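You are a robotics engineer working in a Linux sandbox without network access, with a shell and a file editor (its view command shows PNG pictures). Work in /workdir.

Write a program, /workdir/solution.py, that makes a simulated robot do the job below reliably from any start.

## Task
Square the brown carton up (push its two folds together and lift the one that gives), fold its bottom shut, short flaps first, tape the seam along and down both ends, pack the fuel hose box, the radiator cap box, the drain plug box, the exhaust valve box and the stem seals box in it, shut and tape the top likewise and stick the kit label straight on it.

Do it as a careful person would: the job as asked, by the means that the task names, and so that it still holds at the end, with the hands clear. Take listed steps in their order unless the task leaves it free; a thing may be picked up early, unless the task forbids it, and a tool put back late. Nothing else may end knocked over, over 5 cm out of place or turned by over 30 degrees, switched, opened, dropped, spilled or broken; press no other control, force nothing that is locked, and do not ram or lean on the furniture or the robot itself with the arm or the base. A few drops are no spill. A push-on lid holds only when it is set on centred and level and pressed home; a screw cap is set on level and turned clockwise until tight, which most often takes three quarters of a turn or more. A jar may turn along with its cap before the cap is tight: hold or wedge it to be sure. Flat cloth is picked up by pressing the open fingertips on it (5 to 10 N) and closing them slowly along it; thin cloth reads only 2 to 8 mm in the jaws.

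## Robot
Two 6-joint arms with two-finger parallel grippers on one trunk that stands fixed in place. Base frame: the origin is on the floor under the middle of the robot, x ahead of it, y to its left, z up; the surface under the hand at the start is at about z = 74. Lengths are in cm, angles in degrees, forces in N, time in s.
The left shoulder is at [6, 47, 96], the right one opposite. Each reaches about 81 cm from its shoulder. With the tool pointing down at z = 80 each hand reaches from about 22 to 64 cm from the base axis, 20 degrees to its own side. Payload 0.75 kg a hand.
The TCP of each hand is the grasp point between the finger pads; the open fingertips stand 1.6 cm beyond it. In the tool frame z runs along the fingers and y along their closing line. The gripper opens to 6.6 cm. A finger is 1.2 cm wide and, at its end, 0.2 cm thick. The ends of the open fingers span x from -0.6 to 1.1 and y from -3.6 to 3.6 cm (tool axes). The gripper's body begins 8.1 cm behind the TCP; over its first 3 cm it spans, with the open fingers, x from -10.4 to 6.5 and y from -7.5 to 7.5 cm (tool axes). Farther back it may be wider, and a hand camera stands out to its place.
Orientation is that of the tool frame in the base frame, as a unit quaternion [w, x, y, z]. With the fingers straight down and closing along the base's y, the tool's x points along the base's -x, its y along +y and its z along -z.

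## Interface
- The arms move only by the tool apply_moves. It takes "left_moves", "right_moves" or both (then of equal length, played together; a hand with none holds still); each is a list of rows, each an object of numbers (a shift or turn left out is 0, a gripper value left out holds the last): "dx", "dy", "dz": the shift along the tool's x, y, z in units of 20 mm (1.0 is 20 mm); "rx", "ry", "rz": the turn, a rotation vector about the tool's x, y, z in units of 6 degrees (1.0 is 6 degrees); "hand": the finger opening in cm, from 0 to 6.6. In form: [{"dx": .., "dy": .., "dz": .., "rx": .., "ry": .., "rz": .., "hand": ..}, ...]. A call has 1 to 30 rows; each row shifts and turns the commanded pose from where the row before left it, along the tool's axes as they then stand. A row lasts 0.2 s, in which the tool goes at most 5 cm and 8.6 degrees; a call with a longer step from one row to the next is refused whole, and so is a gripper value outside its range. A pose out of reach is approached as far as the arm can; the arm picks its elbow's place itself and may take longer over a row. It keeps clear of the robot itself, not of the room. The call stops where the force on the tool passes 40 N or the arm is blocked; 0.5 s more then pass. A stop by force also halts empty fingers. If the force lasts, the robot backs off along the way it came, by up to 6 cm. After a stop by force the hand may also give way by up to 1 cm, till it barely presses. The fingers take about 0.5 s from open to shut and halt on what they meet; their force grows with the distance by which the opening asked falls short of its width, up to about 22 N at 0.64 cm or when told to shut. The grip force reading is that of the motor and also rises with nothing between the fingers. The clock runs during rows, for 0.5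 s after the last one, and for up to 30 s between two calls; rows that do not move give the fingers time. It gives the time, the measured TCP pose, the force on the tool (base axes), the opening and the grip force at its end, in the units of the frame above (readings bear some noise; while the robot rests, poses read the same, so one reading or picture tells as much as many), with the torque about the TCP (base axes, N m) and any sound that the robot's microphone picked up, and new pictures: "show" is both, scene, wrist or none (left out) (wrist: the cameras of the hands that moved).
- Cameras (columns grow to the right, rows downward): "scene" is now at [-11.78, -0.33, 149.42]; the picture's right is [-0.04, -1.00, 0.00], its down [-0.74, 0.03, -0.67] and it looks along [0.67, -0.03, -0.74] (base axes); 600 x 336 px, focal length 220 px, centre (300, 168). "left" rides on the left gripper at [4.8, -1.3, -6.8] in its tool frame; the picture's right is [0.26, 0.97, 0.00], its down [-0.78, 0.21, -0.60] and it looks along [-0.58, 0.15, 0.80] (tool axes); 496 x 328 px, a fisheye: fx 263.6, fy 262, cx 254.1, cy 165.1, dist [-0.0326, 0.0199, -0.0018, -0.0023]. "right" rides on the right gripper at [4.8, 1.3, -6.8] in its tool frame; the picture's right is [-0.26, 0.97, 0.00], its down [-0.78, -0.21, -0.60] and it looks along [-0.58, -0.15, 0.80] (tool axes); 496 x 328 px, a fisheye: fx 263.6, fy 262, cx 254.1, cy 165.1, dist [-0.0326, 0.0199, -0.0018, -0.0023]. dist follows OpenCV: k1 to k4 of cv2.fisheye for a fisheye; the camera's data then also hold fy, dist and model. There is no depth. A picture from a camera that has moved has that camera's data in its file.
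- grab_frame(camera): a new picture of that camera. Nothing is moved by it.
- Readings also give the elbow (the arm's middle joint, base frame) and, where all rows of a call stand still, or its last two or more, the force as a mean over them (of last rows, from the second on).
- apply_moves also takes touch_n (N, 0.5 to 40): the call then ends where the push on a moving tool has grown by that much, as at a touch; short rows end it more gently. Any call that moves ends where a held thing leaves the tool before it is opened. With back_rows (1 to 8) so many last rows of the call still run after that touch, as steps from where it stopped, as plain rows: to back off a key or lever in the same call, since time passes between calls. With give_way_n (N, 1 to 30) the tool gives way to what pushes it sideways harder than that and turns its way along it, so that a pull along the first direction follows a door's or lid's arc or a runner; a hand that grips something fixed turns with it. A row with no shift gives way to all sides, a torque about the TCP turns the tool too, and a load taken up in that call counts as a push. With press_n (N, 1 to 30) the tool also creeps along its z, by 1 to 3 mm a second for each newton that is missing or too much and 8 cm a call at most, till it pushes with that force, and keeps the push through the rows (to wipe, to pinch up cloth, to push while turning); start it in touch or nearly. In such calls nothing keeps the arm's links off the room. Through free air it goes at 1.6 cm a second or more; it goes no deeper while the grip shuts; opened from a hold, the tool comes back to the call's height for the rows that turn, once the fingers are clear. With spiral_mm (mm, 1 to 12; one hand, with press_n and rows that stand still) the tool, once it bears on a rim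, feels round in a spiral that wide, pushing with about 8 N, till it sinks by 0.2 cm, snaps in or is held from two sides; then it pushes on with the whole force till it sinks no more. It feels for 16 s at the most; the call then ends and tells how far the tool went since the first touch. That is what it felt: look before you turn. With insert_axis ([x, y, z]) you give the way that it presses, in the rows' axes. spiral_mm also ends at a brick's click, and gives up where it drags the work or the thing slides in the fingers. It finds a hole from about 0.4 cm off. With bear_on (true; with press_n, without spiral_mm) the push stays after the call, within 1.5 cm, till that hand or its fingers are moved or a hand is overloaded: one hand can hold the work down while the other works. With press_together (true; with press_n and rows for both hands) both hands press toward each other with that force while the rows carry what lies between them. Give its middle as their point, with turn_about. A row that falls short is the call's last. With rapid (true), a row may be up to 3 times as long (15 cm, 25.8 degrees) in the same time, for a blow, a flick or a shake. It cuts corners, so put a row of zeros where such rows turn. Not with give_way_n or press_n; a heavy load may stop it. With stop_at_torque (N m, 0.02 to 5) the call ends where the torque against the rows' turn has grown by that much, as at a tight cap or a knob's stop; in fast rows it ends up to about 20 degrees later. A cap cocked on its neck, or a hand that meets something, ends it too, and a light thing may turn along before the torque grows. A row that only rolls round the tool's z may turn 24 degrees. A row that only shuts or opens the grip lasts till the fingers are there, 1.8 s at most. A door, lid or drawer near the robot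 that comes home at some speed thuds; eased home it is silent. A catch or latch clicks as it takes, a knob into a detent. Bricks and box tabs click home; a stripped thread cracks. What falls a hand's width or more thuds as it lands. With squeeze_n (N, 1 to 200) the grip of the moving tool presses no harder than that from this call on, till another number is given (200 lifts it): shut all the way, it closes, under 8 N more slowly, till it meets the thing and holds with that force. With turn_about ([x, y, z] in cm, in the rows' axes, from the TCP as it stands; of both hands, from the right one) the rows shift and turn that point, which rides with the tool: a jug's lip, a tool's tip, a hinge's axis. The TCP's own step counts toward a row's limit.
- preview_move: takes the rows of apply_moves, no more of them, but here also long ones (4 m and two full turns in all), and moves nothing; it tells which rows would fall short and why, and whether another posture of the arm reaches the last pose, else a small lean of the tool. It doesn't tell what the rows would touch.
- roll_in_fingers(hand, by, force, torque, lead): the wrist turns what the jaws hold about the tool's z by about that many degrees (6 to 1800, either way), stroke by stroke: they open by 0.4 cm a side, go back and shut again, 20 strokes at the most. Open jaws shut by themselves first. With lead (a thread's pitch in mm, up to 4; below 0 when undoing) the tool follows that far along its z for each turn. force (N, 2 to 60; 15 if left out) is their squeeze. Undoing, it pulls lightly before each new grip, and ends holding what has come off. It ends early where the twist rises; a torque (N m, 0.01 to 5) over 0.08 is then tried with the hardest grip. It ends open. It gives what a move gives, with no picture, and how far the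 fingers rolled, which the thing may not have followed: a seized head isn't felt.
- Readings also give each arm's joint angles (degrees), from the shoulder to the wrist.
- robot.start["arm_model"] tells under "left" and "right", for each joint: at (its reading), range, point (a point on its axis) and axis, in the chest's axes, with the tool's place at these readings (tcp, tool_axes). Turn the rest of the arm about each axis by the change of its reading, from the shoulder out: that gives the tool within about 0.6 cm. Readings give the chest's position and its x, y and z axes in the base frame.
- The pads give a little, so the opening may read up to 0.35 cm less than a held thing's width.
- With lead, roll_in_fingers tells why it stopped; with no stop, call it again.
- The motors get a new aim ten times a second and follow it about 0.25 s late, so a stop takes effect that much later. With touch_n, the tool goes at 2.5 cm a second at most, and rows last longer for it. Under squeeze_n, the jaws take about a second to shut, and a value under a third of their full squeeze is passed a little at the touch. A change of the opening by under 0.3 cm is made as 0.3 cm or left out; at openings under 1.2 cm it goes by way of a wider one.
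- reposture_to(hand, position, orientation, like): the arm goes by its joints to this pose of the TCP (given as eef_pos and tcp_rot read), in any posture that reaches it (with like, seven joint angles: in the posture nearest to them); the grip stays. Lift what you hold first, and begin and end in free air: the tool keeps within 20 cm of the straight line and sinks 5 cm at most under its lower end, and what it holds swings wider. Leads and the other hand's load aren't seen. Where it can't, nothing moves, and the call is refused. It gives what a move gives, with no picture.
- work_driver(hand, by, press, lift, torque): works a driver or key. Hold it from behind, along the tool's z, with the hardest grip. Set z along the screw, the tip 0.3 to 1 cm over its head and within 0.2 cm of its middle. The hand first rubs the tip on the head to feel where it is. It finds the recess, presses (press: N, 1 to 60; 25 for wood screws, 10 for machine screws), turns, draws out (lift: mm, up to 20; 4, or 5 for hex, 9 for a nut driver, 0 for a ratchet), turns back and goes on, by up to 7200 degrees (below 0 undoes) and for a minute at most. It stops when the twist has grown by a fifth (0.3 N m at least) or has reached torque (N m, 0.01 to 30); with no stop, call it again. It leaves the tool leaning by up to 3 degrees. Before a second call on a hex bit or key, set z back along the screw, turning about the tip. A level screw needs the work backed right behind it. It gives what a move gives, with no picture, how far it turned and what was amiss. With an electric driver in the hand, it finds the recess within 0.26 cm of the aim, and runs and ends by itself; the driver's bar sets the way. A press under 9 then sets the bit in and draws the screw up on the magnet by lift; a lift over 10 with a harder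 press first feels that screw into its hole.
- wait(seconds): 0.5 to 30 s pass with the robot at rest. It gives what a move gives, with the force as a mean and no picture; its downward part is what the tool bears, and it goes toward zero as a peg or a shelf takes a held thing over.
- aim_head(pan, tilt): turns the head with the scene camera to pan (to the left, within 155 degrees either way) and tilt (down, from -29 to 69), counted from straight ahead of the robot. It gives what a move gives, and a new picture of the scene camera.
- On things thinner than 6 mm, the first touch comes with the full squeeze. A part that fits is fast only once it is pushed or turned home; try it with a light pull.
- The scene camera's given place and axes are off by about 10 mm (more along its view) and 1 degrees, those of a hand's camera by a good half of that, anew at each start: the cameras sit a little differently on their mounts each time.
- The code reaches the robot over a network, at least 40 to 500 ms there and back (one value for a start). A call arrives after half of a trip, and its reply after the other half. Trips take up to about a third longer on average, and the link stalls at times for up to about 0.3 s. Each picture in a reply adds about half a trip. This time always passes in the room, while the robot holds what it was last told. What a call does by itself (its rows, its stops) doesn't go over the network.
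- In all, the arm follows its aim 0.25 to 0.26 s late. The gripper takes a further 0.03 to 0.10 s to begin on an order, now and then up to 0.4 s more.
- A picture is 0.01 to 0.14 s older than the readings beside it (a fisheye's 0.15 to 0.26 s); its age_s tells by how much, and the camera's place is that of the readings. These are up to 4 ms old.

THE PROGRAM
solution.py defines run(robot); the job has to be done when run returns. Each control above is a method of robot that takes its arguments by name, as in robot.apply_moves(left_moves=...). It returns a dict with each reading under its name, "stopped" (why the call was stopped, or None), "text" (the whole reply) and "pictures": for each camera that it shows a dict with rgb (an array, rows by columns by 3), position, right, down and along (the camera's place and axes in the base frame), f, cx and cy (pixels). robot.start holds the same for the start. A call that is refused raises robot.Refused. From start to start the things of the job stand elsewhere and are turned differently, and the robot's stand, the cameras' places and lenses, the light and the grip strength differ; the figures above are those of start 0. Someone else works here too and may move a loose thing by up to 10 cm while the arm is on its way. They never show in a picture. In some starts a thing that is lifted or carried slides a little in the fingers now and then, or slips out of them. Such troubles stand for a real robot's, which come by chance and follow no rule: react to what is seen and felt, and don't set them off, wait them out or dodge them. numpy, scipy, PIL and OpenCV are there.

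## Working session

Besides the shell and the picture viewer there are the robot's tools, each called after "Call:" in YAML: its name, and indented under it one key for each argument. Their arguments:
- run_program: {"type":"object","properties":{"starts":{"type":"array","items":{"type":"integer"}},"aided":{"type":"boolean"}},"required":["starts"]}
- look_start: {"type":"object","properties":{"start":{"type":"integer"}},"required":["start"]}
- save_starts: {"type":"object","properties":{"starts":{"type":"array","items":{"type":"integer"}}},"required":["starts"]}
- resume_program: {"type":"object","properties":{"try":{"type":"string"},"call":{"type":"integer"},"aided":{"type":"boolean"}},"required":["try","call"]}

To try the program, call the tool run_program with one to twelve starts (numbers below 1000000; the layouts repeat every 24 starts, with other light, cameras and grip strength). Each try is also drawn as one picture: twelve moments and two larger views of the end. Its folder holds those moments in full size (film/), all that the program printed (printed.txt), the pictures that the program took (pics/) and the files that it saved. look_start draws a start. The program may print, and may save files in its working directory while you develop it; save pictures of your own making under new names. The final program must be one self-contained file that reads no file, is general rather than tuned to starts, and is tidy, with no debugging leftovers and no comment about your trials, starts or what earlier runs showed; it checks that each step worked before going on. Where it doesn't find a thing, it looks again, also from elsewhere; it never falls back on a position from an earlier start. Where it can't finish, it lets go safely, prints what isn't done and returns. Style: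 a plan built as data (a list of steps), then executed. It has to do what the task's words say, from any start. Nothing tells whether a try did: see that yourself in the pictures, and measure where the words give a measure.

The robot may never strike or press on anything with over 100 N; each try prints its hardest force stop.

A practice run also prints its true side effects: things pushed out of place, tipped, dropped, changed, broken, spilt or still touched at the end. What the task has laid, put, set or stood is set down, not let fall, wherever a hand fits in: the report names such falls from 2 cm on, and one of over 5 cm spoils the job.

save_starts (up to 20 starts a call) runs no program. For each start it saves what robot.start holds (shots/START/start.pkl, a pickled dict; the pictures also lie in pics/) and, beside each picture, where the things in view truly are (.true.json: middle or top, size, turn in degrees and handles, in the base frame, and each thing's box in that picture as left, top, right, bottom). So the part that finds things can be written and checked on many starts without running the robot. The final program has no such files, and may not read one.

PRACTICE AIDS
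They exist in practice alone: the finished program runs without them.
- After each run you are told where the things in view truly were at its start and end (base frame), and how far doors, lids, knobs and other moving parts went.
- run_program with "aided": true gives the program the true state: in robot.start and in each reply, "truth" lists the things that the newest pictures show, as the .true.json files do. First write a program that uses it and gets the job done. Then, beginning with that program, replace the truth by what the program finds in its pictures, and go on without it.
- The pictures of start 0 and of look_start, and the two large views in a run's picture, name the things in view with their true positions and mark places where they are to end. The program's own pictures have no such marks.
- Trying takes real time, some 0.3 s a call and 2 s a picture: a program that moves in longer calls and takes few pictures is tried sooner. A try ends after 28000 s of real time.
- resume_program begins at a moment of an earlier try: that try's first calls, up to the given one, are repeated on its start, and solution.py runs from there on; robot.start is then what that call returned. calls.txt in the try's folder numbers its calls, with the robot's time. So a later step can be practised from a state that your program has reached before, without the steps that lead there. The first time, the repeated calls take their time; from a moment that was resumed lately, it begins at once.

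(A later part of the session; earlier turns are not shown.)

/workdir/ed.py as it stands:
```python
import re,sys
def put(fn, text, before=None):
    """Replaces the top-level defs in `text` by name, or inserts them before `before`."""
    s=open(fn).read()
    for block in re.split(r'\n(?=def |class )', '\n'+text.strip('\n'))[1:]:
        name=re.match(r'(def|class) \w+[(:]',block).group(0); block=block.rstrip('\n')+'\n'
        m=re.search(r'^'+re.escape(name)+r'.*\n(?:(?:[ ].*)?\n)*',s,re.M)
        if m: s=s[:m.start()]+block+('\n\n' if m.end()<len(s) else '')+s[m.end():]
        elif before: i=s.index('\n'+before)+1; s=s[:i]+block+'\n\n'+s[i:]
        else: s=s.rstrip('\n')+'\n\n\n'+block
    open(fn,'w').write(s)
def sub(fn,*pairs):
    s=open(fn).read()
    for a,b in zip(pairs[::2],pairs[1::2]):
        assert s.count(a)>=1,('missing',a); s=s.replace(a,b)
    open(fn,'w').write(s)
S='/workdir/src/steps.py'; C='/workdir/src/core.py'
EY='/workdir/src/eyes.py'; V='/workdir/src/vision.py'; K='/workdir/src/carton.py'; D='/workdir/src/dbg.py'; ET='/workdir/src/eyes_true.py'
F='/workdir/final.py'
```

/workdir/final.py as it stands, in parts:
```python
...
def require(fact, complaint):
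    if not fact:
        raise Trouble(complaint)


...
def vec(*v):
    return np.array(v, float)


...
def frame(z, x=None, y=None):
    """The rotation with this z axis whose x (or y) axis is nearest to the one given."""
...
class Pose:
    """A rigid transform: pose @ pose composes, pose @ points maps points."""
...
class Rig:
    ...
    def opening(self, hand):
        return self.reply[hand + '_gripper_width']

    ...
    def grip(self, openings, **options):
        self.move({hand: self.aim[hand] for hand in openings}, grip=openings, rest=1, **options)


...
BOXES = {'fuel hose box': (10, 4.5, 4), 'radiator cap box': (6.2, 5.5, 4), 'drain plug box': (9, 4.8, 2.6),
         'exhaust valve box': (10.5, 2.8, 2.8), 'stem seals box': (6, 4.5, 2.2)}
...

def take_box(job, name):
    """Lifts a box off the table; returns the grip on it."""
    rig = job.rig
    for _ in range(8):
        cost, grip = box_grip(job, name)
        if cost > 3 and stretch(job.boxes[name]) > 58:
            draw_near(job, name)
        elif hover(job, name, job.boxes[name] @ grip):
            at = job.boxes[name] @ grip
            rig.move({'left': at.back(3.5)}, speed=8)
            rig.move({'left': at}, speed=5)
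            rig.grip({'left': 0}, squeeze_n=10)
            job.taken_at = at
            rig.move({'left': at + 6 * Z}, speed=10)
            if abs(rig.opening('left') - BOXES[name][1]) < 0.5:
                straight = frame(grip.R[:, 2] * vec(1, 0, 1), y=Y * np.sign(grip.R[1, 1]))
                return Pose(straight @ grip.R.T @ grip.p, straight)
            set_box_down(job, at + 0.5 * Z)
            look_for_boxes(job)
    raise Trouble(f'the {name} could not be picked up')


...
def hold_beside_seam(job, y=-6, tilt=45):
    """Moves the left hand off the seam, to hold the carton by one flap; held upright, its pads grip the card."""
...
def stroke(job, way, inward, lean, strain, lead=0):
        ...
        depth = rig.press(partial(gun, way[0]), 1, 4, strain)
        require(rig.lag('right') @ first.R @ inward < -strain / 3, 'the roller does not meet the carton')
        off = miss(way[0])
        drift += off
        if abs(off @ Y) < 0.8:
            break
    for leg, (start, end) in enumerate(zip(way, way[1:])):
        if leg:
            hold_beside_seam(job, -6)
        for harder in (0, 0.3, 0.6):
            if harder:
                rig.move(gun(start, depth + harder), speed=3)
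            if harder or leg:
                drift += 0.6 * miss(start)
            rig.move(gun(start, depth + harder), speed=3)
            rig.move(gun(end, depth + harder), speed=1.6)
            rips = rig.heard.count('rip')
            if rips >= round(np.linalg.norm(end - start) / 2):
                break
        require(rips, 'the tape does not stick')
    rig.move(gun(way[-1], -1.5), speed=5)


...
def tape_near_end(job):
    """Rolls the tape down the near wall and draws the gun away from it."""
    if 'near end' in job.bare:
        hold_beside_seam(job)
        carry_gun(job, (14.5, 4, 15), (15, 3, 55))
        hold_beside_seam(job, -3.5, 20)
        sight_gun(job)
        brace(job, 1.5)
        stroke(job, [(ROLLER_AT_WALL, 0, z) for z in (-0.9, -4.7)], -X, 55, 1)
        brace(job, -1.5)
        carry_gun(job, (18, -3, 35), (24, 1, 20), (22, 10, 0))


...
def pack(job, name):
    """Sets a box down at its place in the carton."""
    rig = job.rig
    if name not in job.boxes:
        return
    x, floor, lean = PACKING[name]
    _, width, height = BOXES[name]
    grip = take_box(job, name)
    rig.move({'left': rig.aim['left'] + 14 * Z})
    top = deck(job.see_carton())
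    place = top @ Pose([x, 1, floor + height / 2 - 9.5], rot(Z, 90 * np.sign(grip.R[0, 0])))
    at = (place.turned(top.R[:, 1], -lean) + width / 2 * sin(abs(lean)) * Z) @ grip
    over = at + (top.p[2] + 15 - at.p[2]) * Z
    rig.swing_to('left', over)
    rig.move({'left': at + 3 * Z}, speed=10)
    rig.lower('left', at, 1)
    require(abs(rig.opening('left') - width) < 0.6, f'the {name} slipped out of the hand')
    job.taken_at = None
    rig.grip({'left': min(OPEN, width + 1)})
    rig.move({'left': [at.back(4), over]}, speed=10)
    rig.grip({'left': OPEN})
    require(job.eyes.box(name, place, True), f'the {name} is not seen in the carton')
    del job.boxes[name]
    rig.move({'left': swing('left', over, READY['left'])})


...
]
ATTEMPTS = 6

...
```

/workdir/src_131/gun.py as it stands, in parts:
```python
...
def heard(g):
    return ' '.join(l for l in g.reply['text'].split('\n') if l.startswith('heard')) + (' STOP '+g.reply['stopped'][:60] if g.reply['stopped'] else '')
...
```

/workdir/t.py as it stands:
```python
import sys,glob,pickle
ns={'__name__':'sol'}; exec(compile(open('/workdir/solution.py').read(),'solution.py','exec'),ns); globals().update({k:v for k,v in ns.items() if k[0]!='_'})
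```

```bash
cd /workdir && cp final.py src_131/final_142.py && cat > /tmp/e1.py <<'EOF'
from ed import *
put(F, '''def holds_box(rig, name):
    """Whether the left hand's jaws hold a box by two of its long faces."""
    return min(abs(rig.opening('left') - size) for size in BOXES[name][1:]) < 0.55


''', 'def take_box(job, name):') if False else None
s = open(F).read()
s = s.replace('''def take_box(job, name):''', '''def holds_box(rig, name):
    """Whether the left hand holds a box by two of its long faces."""
    return min(abs(rig.opening('left') - size) for size in BOXES[name][1:]) < 0.55


def take_box(job, name):''')
s = s.replace("""            if abs(rig.opening('left') - BOXES[name][1]) < 0.5:
                straight = frame(grip.R[:, 2] * vec(1, 0, 1), y=Y * np.sign(grip.R[1, 1]))
                return Pose(straight @ grip.R.T @ grip.p, straight)""", """            if holds_box(rig, name):
                square = frame(grip.R[:, 2] * vec(1, 0, 1), y=Y * np.sign(grip.R[1, 1]))
                return Pose(square @ grip.R.T @ grip.p, square)""")
s = s.replace("require(abs(rig.opening('left') - width) < 0.6, f'the {name} slipped out of the hand')", "require(holds_box(rig, name), f'the {name} slipped out of the hand')")
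s = s.replace("""            hold_beside_seam(job, -6)
        for harder in (0, 0.3, 0.6):""", """            hold_beside_seam(job)
        rips = []
        for harder in (0, 0.3, 0.6):""")
s = s.replace("""            rips = rig.heard.count('rip')
            if rips >= round(np.linalg.norm(end - start) / 2):
                break
        require(rips, 'the tape does not stick')""", """            rips.append(rig.heard.count('rip'))
            if rips[-1] >= round(np.linalg.norm(end - start) / 2):
                break
        require(any(rips), 'the tape does not stick')""")
s = s.replace("ATTEMPTS = 6", "ATTEMPTS = 8")
open(F, 'w').write(s)
EOF
PYTHONPATH=/workdir python3 /tmp/e1.py; diff src_131/final_142.py final.py; cat src/dbg.py | head -120; cat src/x.py; cat b.sh; ls runs | tail -12
```

```text
1165a1166,1170
> def holds_box(rig, name):
>     """Whether the left hand holds a box by two of its long faces."""
>     return min(abs(rig.opening('left') - size) for size in BOXES[name][1:]) < 0.55
> 
> 
1180,1182c1185,1187
<             if abs(rig.opening('left') - BOXES[name][1]) < 0.5:
<                 straight = frame(grip.R[:, 2] * vec(1, 0, 1), y=Y * np.sign(grip.R[1, 1]))
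<                 return Pose(straight @ grip.R.T @ grip.p, straight)
---
>             if holds_box(rig, name):
>                 square = frame(grip.R[:, 2] * vec(1, 0, 1), y=Y * np.sign(grip.R[1, 1]))
>                 return Pose(square @ grip.R.T @ grip.p, square)
1652c1657,1658
<             hold_beside_seam(job, -6)
---
>             hold_beside_seam(job)
>         rips = []
1660,1661c1666,1667
<             rips = rig.heard.count('rip')
<             if rips >= round(np.linalg.norm(end - start) / 2):
---
>             rips.append(rig.heard.count('rip'))
>             if rips[-1] >= round(np.linalg.norm(end - start) / 2):
1663c1669
<         require(rips, 'the tape does not stick')
---
>         require(any(rips), 'the tape does not stick')
1841c1847
<     require(abs(rig.opening('left') - width) < 0.6, f'the {name} slipped out of the hand')
---
>     require(holds_box(rig, name), f'the {name} slipped out of the hand')
2023c2029
< ATTEMPTS = 6
---
> ATTEMPTS = 8

from scipy.optimize import least_squares
import pickle, glob, os, sys, types, copy, traceback
np.set_printoptions(precision=1, suppress=True, linewidth=200)
KNOWN = ('stopped','text','clock','truth','pictures','chest position','chest axes','head pan, tilt','stops so far')
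Rig.force = lambda s, hand: np.array(s.reply[hand + '_force'])
def rep(g, tag, hands=HANDS):
    print(tag, end=' ')
    for h in ([hands] if isinstance(hands,str) else hands):
        print(f'{h[0]} e', g.lag(h).round(1), 'F', g.force(h).round().astype(int), 'w%.1f' % g.opening(h), end='  ')
    print(g.heard, g.reply['stopped'] or '')
def truth(g):
    return {n.replace('brown carton ', ''): t for n, t in g.robot.truth.items()}
def snap(g, *cams):
    for c in cams or ('scene',): g.robot.grab_frame(camera=c)
def _key(r): return (r['clock'], tuple(r['left_eef_pos']), tuple(r['right_eef_pos']))
class Spy:
    def __init__(s, robot):
        s._r = robot; s.start = s.last = robot.start; s.Refused = robot.Refused; s.n = 0; s.job = None; s.step = 0
        s.truth = {t['name']: t for t in robot.start.get('truth', [])}
    def __reduce__(s): return (int, ())
    def dump(s):
        with open('state3.pkl', 'ab') as f: pickle.dump((_key(s.last), s.n, s.step, s.truth, pickle.dumps(s.job)), f)
    def __getattr__(s, name):
        f = getattr(s._r, name)
        def call(**kw):
            was = s.last; r = f(**kw); s.n += 1
            if 'left_eef_pos' in r: s.last = r
            PICS.update(r.get('pictures') or {})
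            if r.get('stopped') and not ('left the tool' in r['stopped'] and 'fold_short_flaps' in [l.name for l in traceback.extract_stack()]):
                print('   !! stop at call', s.n, r['stopped'][11:75])
                if 'blocked' in r['stopped']:
                    h = 'left' if 'left hand' in r['stopped'] else 'right'; n = int(re.search(r'row (\d+)', r['stopped'])[1])
                    if len(kw[h + '_moves']) < 30:
                        P = s.job.rig.sent[h]; L = [P.p]
                        for w in kw[h + '_moves'][::-1]: P = P @ Pose(2 * vec(w['dx'], w['dy'], w['dz']), turn_matrix(6 * vec(w['rx'], w['ry'], w['rz']))).inv(); L.insert(0, P.p)
                        print('     cmd', *L[max(0, n - 4):n + 1], 'was', was[h + '_eef_pos'], 'is', r[h + '_eef_pos'], r[h + '_force'], round(r['clock'] - was['clock'], 1))
            if 'short' in r.get('text', ''): print('   !! short at call', s.n, [l[-110:] for l in r['text'].split('\n') if 'short' in l])
            new = {t['name']: t for t in r.get('truth', [])}
            if sum('carton' in n for n in new) >= 4: s.truth = {n: t for n, t in s.truth.items() if 'carton' not in n}
            s.truth.update(new)
            return r
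        return call
def mark(job, name=''):
    spy = job.rig.robot; spy.dump(); print(f'@{spy.n} t{spy.last["clock"]:.0f} {name}')
def states(fn):
    with open(fn, 'rb') as f:
        while True:
            try: yield pickle.load(f)
            except EOFError: break
def picklable():
    m = types.ModuleType('sol'); m.__dict__.update(globals()); sys.modules['sol'] = m
    for v in list(globals().values()):
        if isinstance(v, type) and v.__module__ == Spy.__module__ and v is not Spy: v.__module__ = 'sol'
def run(robot):
    picklable()
    spy = Spy(robot); job = None
    if robot.start['clock'] > 0:
        k = _key(robot.start); best = None
        for fn in sorted(glob.glob('../*/state3.pkl'))[::-1][:400]:
            for e in states(fn):
                d = abs(e[0][0] - k[0]) * 0.01 + np.abs(np.array(e[0][1:]) - np.array(k[1:])).sum()
                if best is None or d < best[0] - 1e-9: best = (d, e, fn)
            if best and best[0] < 1e-6: break
        print('resumed', best[0], best[1][1:3], best[2])
        _, spy.n, spy.step, spy.truth, blob = best[1]; job = pickle.loads(blob); job.rig.robot = spy
    spy.job = job = job or Job(spy); job.__dict__.setdefault('has_label', False)
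    if JUMP: spy.step = [f[0].startswith(JUMP) for f in FLAT].index(True)
    fails = {}; prepare(job)
    def where(e): return ' '.join(f'{l.name}:{l.lineno}' for l in traceback.extract_tb(e.__traceback__) if l.name not in ('run', 'require', 'move', 'call', '_traced', '_traced2', '_command'))
    try:
        while spy.step < len(FLAT) and not any(f[0].startswith(UNTIL) for f in FLAT[:spy.step + 1]):
            name, first, action, *args = FLAT[spy.step]
            try: action(job, *args); spy.step += 1; mark(job, name)
            except (Trouble, spy.Refused) as e:
                print('TROUBLE', where(e), str(e)[:110]); fails[first] = fails.get(first, 0) + 1
                part = PLAN[int(name.split()[0])]; done = False
                for _ in range(2):
                    try: withdraw(job); done = bool(part.done and part.done(job)); break
                    except (Trouble, spy.Refused) as e: print('TROUBLE', where(e), str(e)[:110])
                spy.step = first + done * len(part.steps); mark(job, 'withdrawn')
                if not done and fails[first] >= TRIES: print('GAVE UP'); give_up(job); return
        extra(job); print('DONE')
    except Exception: print('CRASH', traceback.format_exc()[-900:])
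    finally: print('END call', spy.n, ' ' * 3000)
FLAT = []; TRIES = 5
for _i, (_, _steps, _) in enumerate(PLAN): FLAT += [(f'{_i} {s[0].__name__}' + ''.join(' ' + a for a in s[1:] if isinstance(a, str)), len(FLAT), *s) for s in _steps]

def true_carton(g):
    T = truth(g) if not isinstance(g, dict) else g
    sq = [T[w + ' wall']['now'] if w != 'back' else 180 - T['back wall']['now'] for w in WALLS if w + ' wall' in T]
    fl = {(w, e): T[f'{w} {e} flap']['now'] for w in WALLS for e in ENDS if f'{w} {e} flap' in T}
    c = Carton(Pose(), sq[0] if sq else 90, fl); A = []; B = []
    if 'brown carton' in T: A.append(c.wall('front')[0]); B.append(T['brown carton']['centre'])
    for w in WALLS:
        if w + ' wall' in T: A.append(c.wall(w)[0]); B.append(T[w + ' wall']['centre'])
    for (w, e) in fl:
        h, al, d, _ = c.flap(w, e); t = T[f'{w} {e} flap']
        A += [h, h + d * FLAP / 2]; B += [t['pivot'], t['centre']]
    if len(A) < 4: return None
    A = np.array(A); B = np.array(B)
    R = Rotation.align_vectors(B - B.mean(0), A - A.mean(0))[0].as_matrix()
    c.pose = Pose(B.mean(0) - R @ A.mean(0), R); c.res = np.abs(c.pose @ A - B).max(); c.seen = fl; c.sq_seen = bool(sq)
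    return c
def cstr(c):
    seen = getattr(c, 'seen', c.flaps)
    f = lambda e: ' '.join(f'{w[0]}{c.flaps[w, e]:.0f}' for w in WALLS if (w, e) in seen and abs(c.flaps[w, e]) > 2)
    return f'p {c.pose.p} yaw {heading(c.pose.R[:,0]):.0f} tilt {np.degrees(np.arccos(np.clip(c.pose.R[2,2],-1,1))):.0f} sq {c.square:.0f} B[{f("bottom")}] T[{f("top")}]'
def tr(g, *names):
    snap(g); T = truth(g); c = true_carton(g)
    s = cstr(c) if c else 'no carton'
    for n in names:
        if n in T: s += f' | {n[:8]} ' + ' '.join(str(v) for k, v in T[n].items() if k in ('centre', 'yaw', 'tilt'))
    print('     T:', s)
def true_gun(g, guess):
    t=truth(g).get('red tape gun')
    if not t: return None
    def f(x):
        P=Pose(guess.p+x[:3],turn_matrix(x[3:])@guess.R)
        m=-P.R[:,1]
#!/bin/bash
# the debug build; `cp final.py solution.py` is the clean one
cd /workdir; cat final.py src/eyes_true.py src/dbg.py src/x.py > solution.py; python3 -c "import ast;ast.parse(open('/workdir/solution.py').read())"
138_start5039
138_start5054
138_start5063
139_start5063
140_start5063
141_start5063
142_start5018
142_start5027
142_start5032
142_start5039
142_start5054
142_start5063
```

```bash
cd /workdir && ./b.sh && ./dry.py 131 2>&1 | tail | cut -c1-200; ls runs/142_start5018 | head; grep -n "^@4[0-9][0-9]\|!!" runs/142_start5018/printed.txt | head -20
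```

```text
3 true_up 2 left true_up:1394 [71.0, 23.0, 67.0, -8.0, 87.0, 173.0]
dry ok _start2027 1031 39259.465 148
3 true_up 4 left true_up:1394 [71.0, 18.0, 74.0, -8.0, 82.0, 171.0]
dry ok _start2030 1029 37599.402 148
3 true_up 2 left true_up:1394 [70.0, 13.0, 82.0, -11.0, 82.0, 173.0]
dry ok _start2056 1102 40906.697 150
3 true_up 2 left true_up:1394 [70.0, 20.0, 71.0, -7.0, 85.0, 173.0]
dry ok _start2063 1082 41133.56 148
calls.txt
film
film.png
pics
printed.txt
rec0.pkl
rec1.pkl
rec2.pkl
rec3.pkl
rec4.pkl
65:@413 t855 5 pack drain plug box
68:@432 t900 6 pack exhaust valve box
114:   !! stop at call 806 row 3 (left hand): the held thing left the tool; the commanded p
126:   !! stop at call 917 row 10 (left hand): the held thing left the tool; the commanded 
```

Call:
resume_program:
  try: "142_start5018"
  call: 432
  aided: true

```text
start 5018: the program ran to its end; ended at 1402 s after 244 calls; force stops 0; side effects: none; picture: runs/143_start5018/film.png
truly, at the start (base frame, cm): fuel hose box middle [49.7, 32.6, 76.0], turned -1.0 degrees; brown carton inside top [42.7, 3.8, 82.8], turned -96.0 degrees; radiator cap box middle [42.2, 21.4, 76.0], turned -96.0 degrees; drain plug box middle [32.1, 23.6, 75.3], turned -151.0 degrees; exhaust valve box middle [61.5, 33.3, 75.4], turned -142.0 degrees; stem seals box middle [51.0, 25.0, 75.1], turned 68.0 degrees; kit label middle [58.5, -45.5, 81.5], turned -90.0 degrees; brown carton left bottom flap middle [38.6, 7.7, 74.9], turned to 0.0 degrees (shut 90.0, open 0.0); brown carton front bottom flap middle [37.8, 4.3, 74.2], turned to 0.0 degrees (shut 90.0, open 0.0); brown carton left wall middle [47.5, 6.8, 74.9], turned to 2.0 degrees (shut 90.0, open 0.0); brown carton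 back bottom flap middle [36.0, -12.6, 75.2], turned to 0.0 degrees (shut 90.0, open 0.0); brown carton back wall middle [45.3, -13.6, 75.2], turned to 178.0 degrees (shut 90.0, open 0.0); brown carton left top flap middle [56.5, 5.8, 74.9], turned to 0.0 degrees (shut 90.0, open 0.0); brown carton front top flap middle [56.5, 2.2, 74.2], turned to 0.0 degrees (shut 90.0, open 0.0); brown carton back top flap middle [54.6, -14.6, 75.2], turned to 0.0 degrees (shut 90.0, open 0.0)
truly, at the end (base frame, cm): brown carton middle [40.8, -2.2, 79.2], turned -39.0 degrees; fuel hose box middle [33.6, -9.6, 76.6], turned 51.0 degrees; brown carton inside top [35.3, -8.9, 74.8], turned -39.0 degrees; radiator cap box middle [29.1, -5.3, 79.3], turned -130.0 degrees; drain plug box middle [29.4, -5.6, 76.0], turned -129.0 degrees; exhaust valve box middle [38.0, -12.3, 76.1], turned -129.0 degrees; stem seals box middle [34.3, -9.7, 79.9], turned 51.0 degrees; kit label middle [32.5, -12.5, 84.5], turned -130.0 degrees; brown carton back top flap middle [32.9, -12.6, 84.3], turned to 90.2 degrees (shut 90.0, open 0.0); brown carton right top flap middle [41.5, -14.2, 83.4], turned to 97.4 degrees (shut 90.0, open 0.0); red tape gun middle [35.9, -45.1, 76.9], turned 91.0 degrees; brown carton back wall middle [30.2, -15.9, 79.2], turned to 91.6 degrees (shut 90.0, open 0.0); brown carton right wall middle [44.9, -16.8, 79.2], turned to 88.4 degrees (shut 90.0, open 0.0); brown carton front top flap middle [38.1, -5.5, 84.3], turned to 90.2 degrees (shut 90.0, open 0.0); brown carton left top flap middle [29.5, -4.0, 83.9], turned to 89.9 degrees (shut 90.0, open 0.0); brown carton back bottom flap middle [32.9, -12.6, 74.2], turned to 90.0 degrees (shut 90.0, open 0.0)
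truly, parts that move: brown carton left bottom flap turns from 90 (shut) to 0 (open) degrees: 0 at the start, -11.2 to 167.4 on the way, 89.7 at the end; brown carton front bottom flap turns from 90 (shut) to 0 (open) degrees: 0 at the start, -1.5 to 90.6 on the way, 90 at the end; brown carton left wall turns from 90 (shut) to 0 (open) degrees: 2 at the start, 2 to 110.9 on the way, 88.4 at the end; brown carton back bottom flap turns from 90 (shut) to 0 (open) degrees: 0 at the start, -5.5 to 90.6 on the way, 90 at the end; brown carton back wall turns from 90 (shut) to 0 (open) degrees: 178 at the start, 69.1 to 178 on the way, 91.6 at the end; brown carton left top flap turns from 90 (shut) to 0 (open) degrees: 0 at the start, -64.8 to 96.1 on the way, 89.9 at the end; brown carton front top flap turns from 90 (shut) to 0 (open) degrees: 0 at the start, -57 to 90.3 on the way, 90.2 at the end; brown carton back top flap turns from 90 (shut) to 0 (open) degrees: 0 at the start, -60.4 to 90.5 on the way, 90.2 at the end
```

```bash
cd /workdir && grep -n "!!\|TROUBLE\|GAVE\|CRASH\|DONE\|resumed\|fuel" runs/143_start5018/printed.txt | cut -c1-170 | head -20; cp final.py solution.py; python3 -c "import ast;ast.parse(open('solution.py').read())"; awk 'length>120' solution.py | wc -l; cat ends.py
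```

```text
1:resumed 0.06999999999999673 (432, 25) ../142_start5018/state3.pkl
2:   EYE boxes fuel hose [ -1.2  -1.5  -0.2 -17.1] 
3:   EYE box fuel hose [ 0.8 -0.4 -0.1  2.4] 
4:   EYE box fuel hose [ 0.9 -0.4 -0.2 -3.1] 
6:@465 t974 7 pack fuel hose box
44:DONE
0
#!/usr/bin/env python3
import sys,glob
from PIL import Image, ImageDraw
ds=sorted(glob.glob(f'runs/{sys.argv[1]}_start*'))
W,H=400,330
n=len(ds); cols=4; rows=(n+cols-1)//cols
M=Image.new('RGB',(W*cols,H*rows))
for i,d in enumerate(ds):
    f=sorted(glob.glob(d+'/film/*'))[-1]
    im=Image.open(f).convert('RGB').crop((260,120,460,285)).resize((W,H),Image.LANCZOS)
    ImageDraw.Draw(im).text((4,4),d.split('start')[-1],fill='yellow')
    M.paste(im,(W*(i%cols),H*(i//cols)))
M.save('v/a.png')
```

Call:
run_program:
  starts: [6000,6001,6002,6003,6004,6005,6006,6007,6008,6009,6010,6011]

```text
start 6000: the program ran to its end; ended at 1216 s after 587 calls; force stops 0; side effects: none; picture: runs/144_start6000/film.png
truly, at the start (base frame, cm): brown carton middle [28.2, 3.3, 74.2], turned -86.0 degrees; fuel hose box middle [32.9, 42.8, 76.0], turned -5.0 degrees; brown carton inside top [23.7, 3.0, 82.8], turned -86.0 degrees; radiator cap box middle [38.2, 30.0, 76.0], turned -171.0 degrees; drain plug box middle [27.4, 25.6, 75.3], turned -78.0 degrees; exhaust valve box middle [51.4, -2.0, 75.4], turned -96.0 degrees; stem seals box middle [52.0, 32.1, 75.1], turned -68.0 degrees; kit label middle [43.5, -40.1, 81.5], turned -114.0 degrees; brown carton back top flap middle [38.6, -13.1, 75.2], turned to 0.0 degrees (shut 90.0, open 0.0); brown carton back wall middle [29.2, -13.6, 75.2], turned to 178.0 degrees (shut 90.0, open 0.0); brown carton front top flap middle [37.5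, 3.9, 74.2], turned to 0.0 degrees (shut 90.0, open 0.0); brown carton left top flap middle [36.9, 7.4, 74.9], turned to 0.0 degrees (shut 90.0, open 0.0); brown carton left wall middle [28.0, 6.8, 74.9], turned to 2.0 degrees (shut 90.0, open 0.0); brown carton back bottom flap middle [19.9, -14.2, 75.2], turned to 0.0 degrees (shut 90.0, open 0.0); brown carton front bottom flap middle [18.8, 2.7, 74.2], turned to 0.0 degrees (shut 90.0, open 0.0); brown carton left bottom flap middle [19.0, 6.3, 74.9], turned to 0.0 degrees (shut 90.0, open 0.0)
truly, at the end (base frame, cm): brown carton middle [39.8, -2.3, 79.2], turned -42.0 degrees; fuel hose box middle [32.5, -9.1, 76.5], turned 50.0 degrees; brown carton inside top [34.0, -8.8, 74.8], turned -42.0 degrees; radiator cap box middle [27.6, -5.1, 79.3], turned -131.0 degrees; drain plug box middle [27.6, -5.1, 76.0], turned -131.0 degrees; exhaust valve box middle [35.5, -11.7, 76.0], turned -130.0 degrees; stem seals box middle [32.6, -9.4, 79.6], turned -130.0 degrees; kit label middle [30.8, -12.3, 84.5], turned -133.0 degrees; brown carton back top flap middle [31.5, -12.3, 84.3], turned to 89.9 degrees (shut 90.0, open 0.0); brown carton right top flap middle [40.0, -14.2, 83.9], turned to 90.0 degrees (shut 90.0, open 0.0); red tape gun middle [27.6, -43.8, 76.9], turned 98.0 degrees; brown carton back wall middle [28.6, -15.6, 79.2], turned to 91.6 degrees (shut 90.0, open 0.0); brown carton right wall middle [43.3, -17.0, 79.2], turned to 88.4 degrees (shut 90.0, open 0.0); label feeder middle [45.9, -41.2, 77.7], turned -114.0 degrees; brown carton front top flap middle [36.9, -5.5, 84.3], turned to 90.2 degrees (shut 90.0, open 0.0); brown carton left top flap middle [28.4, -3.6, 83.9], turned to 89.9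 degrees (shut 90.0, open 0.0)
truly, parts that move: brown carton back top flap turns from 90 (shut) to 0 (open) degrees: 0 at the start, -62.8 to 90.3 on the way, 89.9 at the end; brown carton back wall turns from 90 (shut) to 0 (open) degrees: 178 at the start, 65.8 to 178 on the way, 91.6 at the end; brown carton front top flap turns from 90 (shut) to 0 (open) degrees: 0 at the start, -59.9 to 90.3 on the way, 90.2 at the end; brown carton left top flap turns from 90 (shut) to 0 (open) degrees: 0 at the start, -66.9 to 97.3 on the way, 89.9 at the end; brown carton left wall turns from 90 (shut) to 0 (open) degrees: 2 at the start, 2 to 114.2 on the way, 88.4 at the end; brown carton back bottom flap turns from 90 (shut) to 0 (open) degrees: 0 at the start, -5.3 to 90.5 on the way, 90 at the end; brown carton front bottom flap turns from 90 (shut) to 0 (open) degrees: 0 at the start, -2.4 to 90.6 on the way, 90 at the end; brown carton left bottom flap turns from 90 (shut) to 0 (open) degrees: 0 at the start, -10.7 to 168.9 on the way, 89.7 at the end
The job is done.

start 6001: the program ran to its end; ended at 1083 s after 579 calls; force stops 0; side effects: none; picture: runs/144_start6001/film.png
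truly, at the start (base frame, cm): brown carton middle [45.4, -4.6, 74.2], turned -104.0 degrees; fuel hose box middle [43.6, 32.1, 76.0], turned -37.0 degrees; brown carton inside top [41.0, -3.5, 82.8], turned -104.0 degrees; radiator cap box middle [38.1, 45.1, 76.0], turned 112.0 degrees; drain plug box middle [34.7, 22.9, 75.3], turned 1.0 degrees; exhaust valve box middle [52.3, 15.8, 75.4], turned 106.0 degrees; stem seals box middle [31.3, 31.8, 75.1], turned 11.0 degrees; kit label middle [55.9, -44.1, 81.5], turned -66.0 degrees; brown carton front bottom flap middle [36.3, -2.3, 74.2], turned to 0.0 degrees (shut 90.0, open 0.0); brown carton left bottom flap middle [37.5, 1.0, 74.9], turned to 0.0 degrees (shut 90.0, open 0.0); brown carton back bottom flap middle [32.2, -18.9, 75.2], turned to 0.0 degrees (shut 90.0, open 0.0); brown carton left wall middle [46.2, -1.1, 74.9], turned to 2.0 degrees (shut 90.0, open 0.0); brown carton back wall middle [41.4, -21.1, 75.2], turned to 178.0 degrees (shut 90.0, open 0.0); brown carton left top flap middle [54.9, -3.3, 74.9], turned to 0.0 degrees (shut 90.0, open 0.0); brown carton front top flap middle [54.5, -6.8, 74.2], turned to 0.0 degrees (shut 90.0, open 0.0); brown carton back top flap middle [50.5, -23.3, 75.2], turned to 0.0 degrees (shut 90.0, open 0.0)
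truly, at the end (base frame, cm): brown carton middle [41.3, -2.7, 79.2], turned -42.0 degrees; fuel hose box middle [33.9, -9.4, 76.5], turned 49.0 degrees; brown carton inside top [35.5, -9.2, 74.8], turned -42.0 degrees; radiator cap box middle [29.1, -5.3, 79.3], turned -131.0 degrees; drain plug box middle [29.1, -5.5, 76.0], turned 48.0 degrees; exhaust valve box middle [36.9, -12.6, 76.0], turned -130.0 degrees; stem seals box middle [34.3, -9.9, 79.6], turned 49.0 degrees; kit label middle [32.1, -12.4, 84.5], turned -132.0 degrees; brown carton back top flap middle [33.0, -12.8, 84.3], turned to 90.1 degrees (shut 90.0, open 0.0); brown carton right top flap middle [41.5, -14.7, 83.9], turned to 90.0 degrees (shut 90.0, open 0.0); brown carton back wall middle [30.1, -16.0, 79.2], turned to 91.8 degrees (shut 90.0, open 0.0); red tape gun middle [36.3, -46.8, 76.9], turned 71.0 degrees; brown carton right wall middle [44.8, -17.5, 79.2], turned to 88.2 degrees (shut 90.0, open 0.0); brown carton front top flap middle [38.4, -5.9, 84.3], turned to 90.2 degrees (shut 90.0, open 0.0); brown carton left top flap middle [29.9, -4.0, 83.9], turned to 89.9 degrees (shut 90.0, open 0.0); brown carton right bottom flap middle [41.5, -14.7, 74.5], turned to 89.7 degrees (shut 90.0, open 0.0)
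truly, parts that move: brown carton front bottom flap turns from 90 (shut) to 0 (open) degrees: 0 at the start, -4.5 to 90.5 on the way, 90 at the end; brown carton left bottom flap turns from 90 (shut) to 0 (open) degrees: 0 at the start, -10.5 to 172 on the way, 89.7 at the end; brown carton back bottom flap turns from 90 (shut) to 0 (open) degrees: 0 at the start, -5.4 to 90.4 on the way, 90 at the end; brown carton left wall turns from 90 (shut) to 0 (open) degrees: 2 at the start, 2 to 114.1 on the way, 88.2 at the end; brown carton back wall turns from 90 (shut) to 0 (open) degrees: 178 at the start, 65.9 to 178 on the way, 91.8 at the end; brown carton left top flap turns from 90 (shut) to 0 (open) degrees: 0 at the start, -64.9 to 101.3 on the way, 89.9 at the end; brown carton front top flap turns from 90 (shut) to 0 (open) degrees: 0 at the start, -59.5 to 90.3 on the way, 90.2 at the end; brown carton back top flap turns from 90 (shut) to 0 (open) degrees: 0 at the start, -59.4 to 90.3 on the way, 90.1 at the end
The job is done.

start 6002: the program ran to its end; ended at 1169 s after 609 calls; force stops 0; side effects: none; picture: runs/144_start6002/film.png
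truly, at the start (base frame, cm): brown carton middle [47.2, 3.3, 74.2], turned -96.0 degrees; fuel hose box middle [49.7, 32.6, 76.0], turned -1.0 degrees; brown carton inside top [42.7, 3.8, 82.8], turned -96.0 degrees; radiator cap box middle [42.2, 21.4, 76.0], turned -96.0 degrees; drain plug box middle [32.1, 23.6, 75.3], turned -151.0 degrees; exhaust valve box middle [61.5, 33.3, 75.4], turned -142.0 degrees; stem seals box middle [51.0, 25.0, 75.1], turned 68.0 degrees; kit label middle [58.5, -45.5, 81.5], turned -90.0 degrees; brown carton back bottom flap middle [36.0, -12.6, 75.2], turned to 0.0 degrees (shut 90.0, open 0.0); brown carton front bottom flap middle [37.8, 4.3, 74.2], turned to 0.0 degrees (shut 90.0, open 0.0); brown carton back wall middle [45.3, -13.6, 75.2], turned to 178.0 degrees (shut 90.0, open 0.0); brown carton left bottom flap middle [38.6, 7.7, 74.9], turned to 0.0 degrees (shut 90.0, open 0.0); brown carton left wall middle [47.5, 6.8, 74.9], turned to 2.0 degrees (shut 90.0, open 0.0); brown carton back top flap middle [54.6, -14.6, 75.2], turned to 0.0 degrees (shut 90.0, open 0.0); brown carton front top flap middle [56.5, 2.2, 74.2], turned to 0.0 degrees (shut 90.0, open 0.0); brown carton left top flap middle [56.5, 5.8, 74.9], turned to 0.0 degrees (shut 90.0, open 0.0)
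truly, at the end (base frame, cm): brown carton middle [40.3, -2.1, 79.2], turned -39.0 degrees; fuel hose box middle [33.3, -9.3, 76.5], turned 52.0 degrees; brown carton inside top [34.8, -8.9, 74.8], turned -39.0 degrees; radiator cap box middle [28.1, -5.3, 79.3], turned -129.0 degrees; drain plug box middle [28.7, -5.3, 76.0], turned -128.0 degrees; exhaust valve box middle [37.1, -11.5, 76.0], turned -129.0 degrees; stem seals box middle [33.6, -9.9, 79.6], turned 51.0 degrees; kit label middle [32.2, -12.5, 84.5], turned -130.0 degrees; brown carton back top flap middle [32.5, -12.6, 84.3], turned to 90.1 degrees (shut 90.0, open 0.0); brown carton right top flap middle [41.1, -14.1, 83.5], turned to 96.1 degrees (shut 90.0, open 0.0); red tape gun middle [35.5, -44.7, 76.9], turned 90.0 degrees; brown carton back wall middle [29.8, -16.0, 79.2], turned to 91.9 degrees (shut 90.0, open 0.0); brown carton right wall middle [44.5, -16.7, 79.2], turned to 88.1 degrees (shut 90.0, open 0.0); brown carton front top flap middle [37.6, -5.5, 84.3], turned to 90.2 degrees (shut 90.0, open 0.0); brown carton left top flap middle [29.0, -4.0, 83.9], turned to 90.0 degrees (shut 90.0, open 0.0); brown carton back bottom flap middle [32.5, -12.6, 74.2], turned to 90.0 degrees (shut 90.0, open 0.0)
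truly, parts that move: brown carton back bottom flap turns from 90 (shut) to 0 (open) degrees: 0 at the start, -5.5 to 90.4 on the way, 90 at the end; brown carton front bottom flap turns from 90 (shut) to 0 (open) degrees: 0 at the start, -1.4 to 90.6 on the way, 90 at the end; brown carton back wall turns from 90 (shut) to 0 (open) degrees: 178 at the start, 69.6 to 178 on the way, 91.9 at the end; brown carton left bottom flap turns from 90 (shut) to 0 (open) degrees: 0 at the start, -10.3 to 165.3 on the way, 89.7 at the end; brown carton left wall turns from 90 (shut) to 0 (open) degrees: 2 at the start, 2 to 110.4 on the way, 88.1 at the end; brown carton back top flap turns from 90 (shut) to 0 (open) degrees: 0 at the start, -59.5 to 90.5 on the way, 90.1 at the end; brown carton front top flap turns from 90 (shut) to 0 (open) degrees: 0 at the start, -61 to 90.3 on the way, 90.2 at the end; brown carton left top flap turns from 90 (shut) to 0 (open) degrees: 0 at the start, -64.9 to 96.5 on the way, 90 at the end
Trouble trying to make room for the carton: the held thing slipped out.
The job is done.

start 6003: the program ran to its end; ended at 1161 s after 560 calls; force stops 0; side effects: none; picture: runs/144_start6003/film.png
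truly, at the start (base frame, cm): brown carton middle [38.8, 0.4, 74.2], turned -76.0 degrees; fuel hose box middle [40.0, 21.4, 76.0], turned -174.0 degrees; brown carton inside top [34.5, -0.7, 82.8], turned -76.0 degrees; radiator cap box middle [31.7, 35.6, 76.0], turned 22.0 degrees; drain plug box middle [61.4, 11.3, 75.3], turned 73.0 degrees; exhaust valve box middle [54.6, 27.9, 75.4], turned 59.0 degrees; stem seals box middle [44.1, 43.0, 75.1], turned -155.0 degrees; kit label middle [48.5, -48.3, 81.5], turned -82.0 degrees; brown carton left bottom flap middle [29.2, 1.7, 74.9], turned to 0.0 degrees (shut 90.0, open 0.0); brown carton front bottom flap middle [29.7, -1.8, 74.2], turned to 0.0 degrees (shut 90.0, open 0.0); brown carton back bottom flap middle [33.8, -18.3, 75.2], turned to 0.0 degrees (shut 90.0, open 0.0); brown carton left wall middle [37.9, 3.8, 74.9], turned to 2.0 degrees (shut 90.0, open 0.0); brown carton back wall middle [42.9, -16.1, 75.2], turned to 178.0 degrees (shut 90.0, open 0.0); brown carton left top flap middle [46.7, 6.0, 74.9], turned to 0.0 degrees (shut 90.0, open 0.0); brown carton front top flap middle [47.9, 2.7, 74.2], turned to 0.0 degrees (shut 90.0, open 0.0); brown carton back top flap middle [52.0, -13.8, 75.2], turned to 0.0 degrees (shut 90.0, open 0.0)
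truly, at the end (base frame, cm): brown carton middle [40.3, -3.0, 79.2], turned -40.0 degrees; fuel hose box middle [33.2, -9.8, 76.5], turned -130.0 degrees; brown carton inside top [34.8, -9.7, 74.8], turned -40.0 degrees; radiator cap box middle [28.1, -5.4, 79.3], turned 49.0 degrees; drain plug box middle [28.5, -5.2, 76.0], turned -132.0 degrees; exhaust valve box middle [36.7, -12.5, 76.0], turned 49.0 degrees; stem seals box middle [33.5, -10.1, 79.6], turned -131.0 degrees; kit label middle [31.6, -12.9, 84.5], turned -130.0 degrees; brown carton back top flap middle [32.4, -13.3, 84.3], turned to 90.1 degrees (shut 90.0, open 0.0); brown carton right top flap middle [40.9, -14.9, 83.9], turned to 90.0 degrees (shut 90.0, open 0.0); brown carton back wall middle [29.6, -16.6, 79.2], turned to 91.7 degrees (shut 90.0, open 0.0); brown carton right wall middle [44.3, -17.6, 79.2], turned to 88.3 degrees (shut 90.0, open 0.0); red tape gun middle [32.6, -52.1, 76.9], turned 94.0 degrees; brown carton front top flap middle [37.6, -6.3, 84.3], turned to 90.2 degrees (shut 90.0, open 0.0); brown carton left top flap middle [29.0, -4.7, 83.9], turned to 89.9 degrees (shut 90.0, open 0.0); brown carton back bottom flap middle [32.4, -13.3, 74.2], turned to 90.0 degrees (shut 90.0, open 0.0)
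truly, parts that move: brown carton left bottom flap turns from 90 (shut) to 0 (open) degrees: 0 at the start, -11.1 to 164.2 on the way, 89.7 at the end; brown carton front bottom flap turns from 90 (shut) to 0 (open) degrees: 0 at the start, -2.8 to 90.3 on the way, 90 at the end; brown carton back bottom flap turns from 90 (shut) to 0 (open) degrees: 0 at the start, -5 to 90.3 on the way, 90 at the end; brown carton left wall turns from 90 (shut) to 0 (open) degrees: 2 at the start, 2 to 112 on the way, 88.3 at the end; brown carton back wall turns from 90 (shut) to 0 (open) degrees: 178 at the start, 68 to 178 on the way, 91.7 at the end; brown carton left top flap turns from 90 (shut) to 0 (open) degrees: 0 at the start, -63.9 to 99.2 on the way, 89.9 at the end; brown carton front top flap turns from 90 (shut) to 0 (open) degrees: 0 at the start, -60.1 to 90.3 on the way, 90.2 at the end; brown carton back top flap turns from 90 (shut) to 0 (open) degrees: 0 at the start, -62.7 to 90.3 on the way, 90.1 at the end
The job is done.

start 6004: the program ran to its end; ended at 1166 s after 602 calls; force stops 0; side effects: none; picture: runs/144_start6004/film.png
truly, at the start (base frame, cm): fuel hose box middle [49.8, 21.7, 76.0], turned 117.0 degrees; brown carton inside top [42.7, 2.8, 82.8], turned -106.0 degrees; radiator cap box middle [39.6, 21.4, 76.0], turned 63.0 degrees; drain plug box middle [28.7, 20.7, 75.3], turned 23.0 degrees; exhaust valve box middle [53.4, 35.7, 75.4], turned 96.0 degrees; stem seals box middle [42.4, 34.3, 75.1], turned 178.0 degrees; kit label middle [53.3, -44.9, 81.5], turned -81.0 degrees; brown carton back bottom flap middle [33.4, -12.2, 75.2], turned to 0.0 degrees (shut 90.0, open 0.0); brown carton back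 wall middle [42.4, -14.7, 75.2], turned to 178.0 degrees (shut 90.0, open 0.0); brown carton front bottom flap middle [38.0, 4.2, 74.2], turned to 0.0 degrees (shut 90.0, open 0.0); brown carton left bottom flap middle [39.3, 7.5, 74.9], turned to 0.0 degrees (shut 90.0, open 0.0); brown carton left wall middle [48.0, 5.0, 74.9], turned to 2.0 degrees (shut 90.0, open 0.0); brown carton back top flap middle [51.4, -17.3, 75.2], turned to 0.0 degrees (shut 90.0, open 0.0); brown carton front top flap middle [56.0, -0.9, 74.2], turned to 0.0 degrees (shut 90.0, open 0.0); brown carton left top flap middle [56.6, 2.6, 74.9], turned to 0.0 degrees (shut 90.0, open 0.0); red tape gun middle [35.9, -42.2, 76.9], turned 67.0 degrees
truly, at the end (base frame, cm): brown carton middle [39.5, -1.6, 79.2], turned -37.0 degrees; fuel hose box middle [32.3, -9.2, 76.5], turned -126.0 degrees; brown carton inside top [34.3, -8.5, 74.8], turned -37.0 degrees; radiator cap box middle [27.2, -5.1, 79.3], turned 53.0 degrees; drain plug box middle [27.7, -5.3, 76.0], turned 52.0 degrees; exhaust valve box middle [36.1, -11.2, 76.0], turned 53.0 degrees; stem seals box middle [32.6, -9.2, 79.6], turned -126.0 degrees; kit label middle [31.3, -11.9, 84.5], turned -127.0 degrees; brown carton back top flap middle [31.7, -12.0, 84.3], turned to 90.1 degrees (shut 90.0, open 0.0); red tape gun middle [35.0, -41.7, 76.9], turned 68.0 degrees; brown carton right top flap middle [40.6, -13.2, 83.9], turned to 90.0 degrees (shut 90.0, open 0.0); brown carton back wall middle [29.1, -15.5, 79.2], turned to 90.1 degrees (shut 90.0, open 0.0); brown carton right wall middle [44.1, -15.8, 79.2], turned to 89.9 degrees (shut 90.0, open 0.0); brown carton front top flap middle [36.9, -5.0, 84.3],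 turned to 90.2 degrees (shut 90.0, open 0.0); brown carton left top flap middle [28.0, -3.8, 83.9], turned to 89.9 degrees (shut 90.0, open 0.0); brown carton back bottom flap middle [31.7, -12.0, 74.2], turned to 90.0 degrees (shut 90.0, open 0.0)
truly, parts that move: brown carton back bottom flap turns from 90 (shut) to 0 (open) degrees: 0 at the start, -5.8 to 90.3 on the way, 90 at the end; brown carton back wall turns from 90 (shut) to 0 (open) degrees: 178 at the start, 65.2 to 178 on the way, 90.1 at the end; brown carton front bottom flap turns from 90 (shut) to 0 (open) degrees: 0 at the start, -1.5 to 90.3 on the way, 90 at the end; brown carton left bottom flap turns from 90 (shut) to 0 (open) degrees: 0 at the start, -11 to 159.8 on the way, 89.7 at the end; brown carton left wall turns from 90 (shut) to 0 (open) degrees: 2 at the start, 2 to 114.8 on the way, 89.9 at the end; brown carton back top flap turns from 90 (shut) to 0 (open) degrees: 0 at the start, -61.5 to 90.4 on the way, 90.1 at the end; brown carton front top flap turns from 90 (shut) to 0 (open) degrees: 0 at the start, -57.4 to 90.3 on the way, 90.2 at the end; brown carton left top flap turns from 90 (shut) to 0 (open) degrees: 0 at the start, -62.4 to 95.2 on the way, 89.9 at the end
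The job is done.

start 6005: the program ran to its end; ended at 1401 s after 600 calls; force stops 0; side effects: none; picture: runs/144_start6005/film.png
truly, at the start (base frame, cm): brown carton middle [38.5, 8.5, 74.2], turned -90.0 degrees; fuel hose box middle [31.5, 28.2, 76.0], turned 21.0 degrees; brown carton inside top [34.0, 8.5, 82.8], turned -90.0 degrees; radiator cap box middle [42.8, 32.2, 76.0], turned 180.0 degrees; drain plug box middle [57.0, 28.3, 75.3], turned -42.0 degrees; exhaust valve box middle [46.1, 44.4, 75.4], turned -96.0 degrees; stem seals box middle [26.6, 38.4, 75.1], turned 62.0 degrees; kit label middle [53.5, -40.5, 81.5], turned -90.0 degrees; brown carton back bottom flap middle [29.1, -8.5, 75.2], turned to 0.0 degrees (shut 90.0, open 0.0); brown carton front bottom flap middle [29.1, 8.5, 74.2], turned to 0.0 degrees (shut 90.0, open 0.0); brown carton left bottom flap middle [29.5, 12.0, 74.9], turned to 0.0 degrees (shut 90.0, open 0.0); brown carton back wall middle [38.5, -8.5, 75.2], turned to 178.0 degrees (shut 90.0, open 0.0); brown carton left wall middle [38.5, 12.0, 74.9], turned to 2.0 degrees (shut 90.0, open 0.0); brown carton back top flap middle [47.9, -8.5, 75.2], turned to 0.0 degrees (shut 90.0, open 0.0); brown carton front top flap middle [47.9, 8.5, 74.2], turned to 0.0 degrees (shut 90.0, open 0.0); brown carton left top flap middle [47.5, 12.0, 74.9], turned to 0.0 degrees (shut 90.0, open 0.0)
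truly, at the end (base frame, cm): brown carton middle [40.4, -1.8, 79.2], turned -39.0 degrees; fuel hose box middle [33.8, -8.7, 76.5], turned 51.0 degrees; brown carton inside top [35.0, -8.6, 74.8], turned -39.0 degrees; radiator cap box middle [28.8, -4.9, 79.3], turned -128.0 degrees; drain plug box middle [28.8, -4.9, 76.0], turned 51.0 degrees; exhaust valve box middle [37.5, -11.9, 76.1], turned -129.0 degrees; stem seals box middle [34.2, -9.2, 79.6], turned 51.0 degrees; kit label middle [32.3, -11.9, 84.5], turned -129.0 degrees; brown carton back top flap middle [32.6, -12.3, 84.3], turned to 90.1 degrees (shut 90.0, open 0.0); red tape gun middle [30.4, -40.3, 76.9], turned 91.0 degrees; brown carton right top flap middle [41.2, -13.8, 83.9], turned to 89.9 degrees (shut 90.0, open 0.0); brown carton back wall middle [29.9, -15.7, 79.2], turned to 91.9 degrees (shut 90.0, open 0.0); brown carton right wall middle [44.6, -16.4, 79.2], turned to 88.1 degrees (shut 90.0, open 0.0); brown carton front top flap middle [37.7, -5.2, 84.3], turned to 90.2 degrees (shut 90.0, open 0.0); brown carton left top flap middle [29.1, -3.7, 83.9], turned to 89.9 degrees (shut 90.0, open 0.0); brown carton back bottom flap middle [32.6, -12.3, 74.2], turned to 90.0 degrees (shut 90.0, open 0.0)
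truly, parts that move: brown carton back bottom flap turns from 90 (shut) to 0 (open) degrees: 0 at the start, -4.8 to 90.5 on the way, 90 at the end; brown carton front bottom flap turns from 90 (shut) to 0 (open) degrees: 0 at the start, -1.5 to 90.5 on the way, 90 at the end; brown carton left bottom flap turns from 90 (shut) to 0 (open) degrees: 0 at the start, -10.5 to 164.5 on the way, 89.7 at the end; brown carton back wall turns from 90 (shut) to 0 (open) degrees: 178 at the start, 68.8 to 178 on the way, 91.9 at the end; brown carton left wall turns from 90 (shut) to 0 (open) degrees: 2 at the start, 2 to 111.2 on the way, 88.1 at the end; brown carton back top flap turns from 90 (shut) to 0 (open) degrees: 0 at the start, -62.2 to 90.3 on the way, 90.1 at the end; brown carton front top flap turns from 90 (shut) to 0 (open) degrees: 0 at the start, -60.9 to 90.3 on the way, 90.2 at the end; brown carton left top flap turns from 90 (shut) to 0 (open) degrees: 0 at the start, -64 to 95.8 on the way, 89.9 at the end
Trouble trying to pack the fuel hose box: the held thing slipped out.
The job is done.

start 6006: the program ran to its end; ended at 1226 s after 557 calls; force stops 0; side effects: none; picture: runs/144_start6006/film.png
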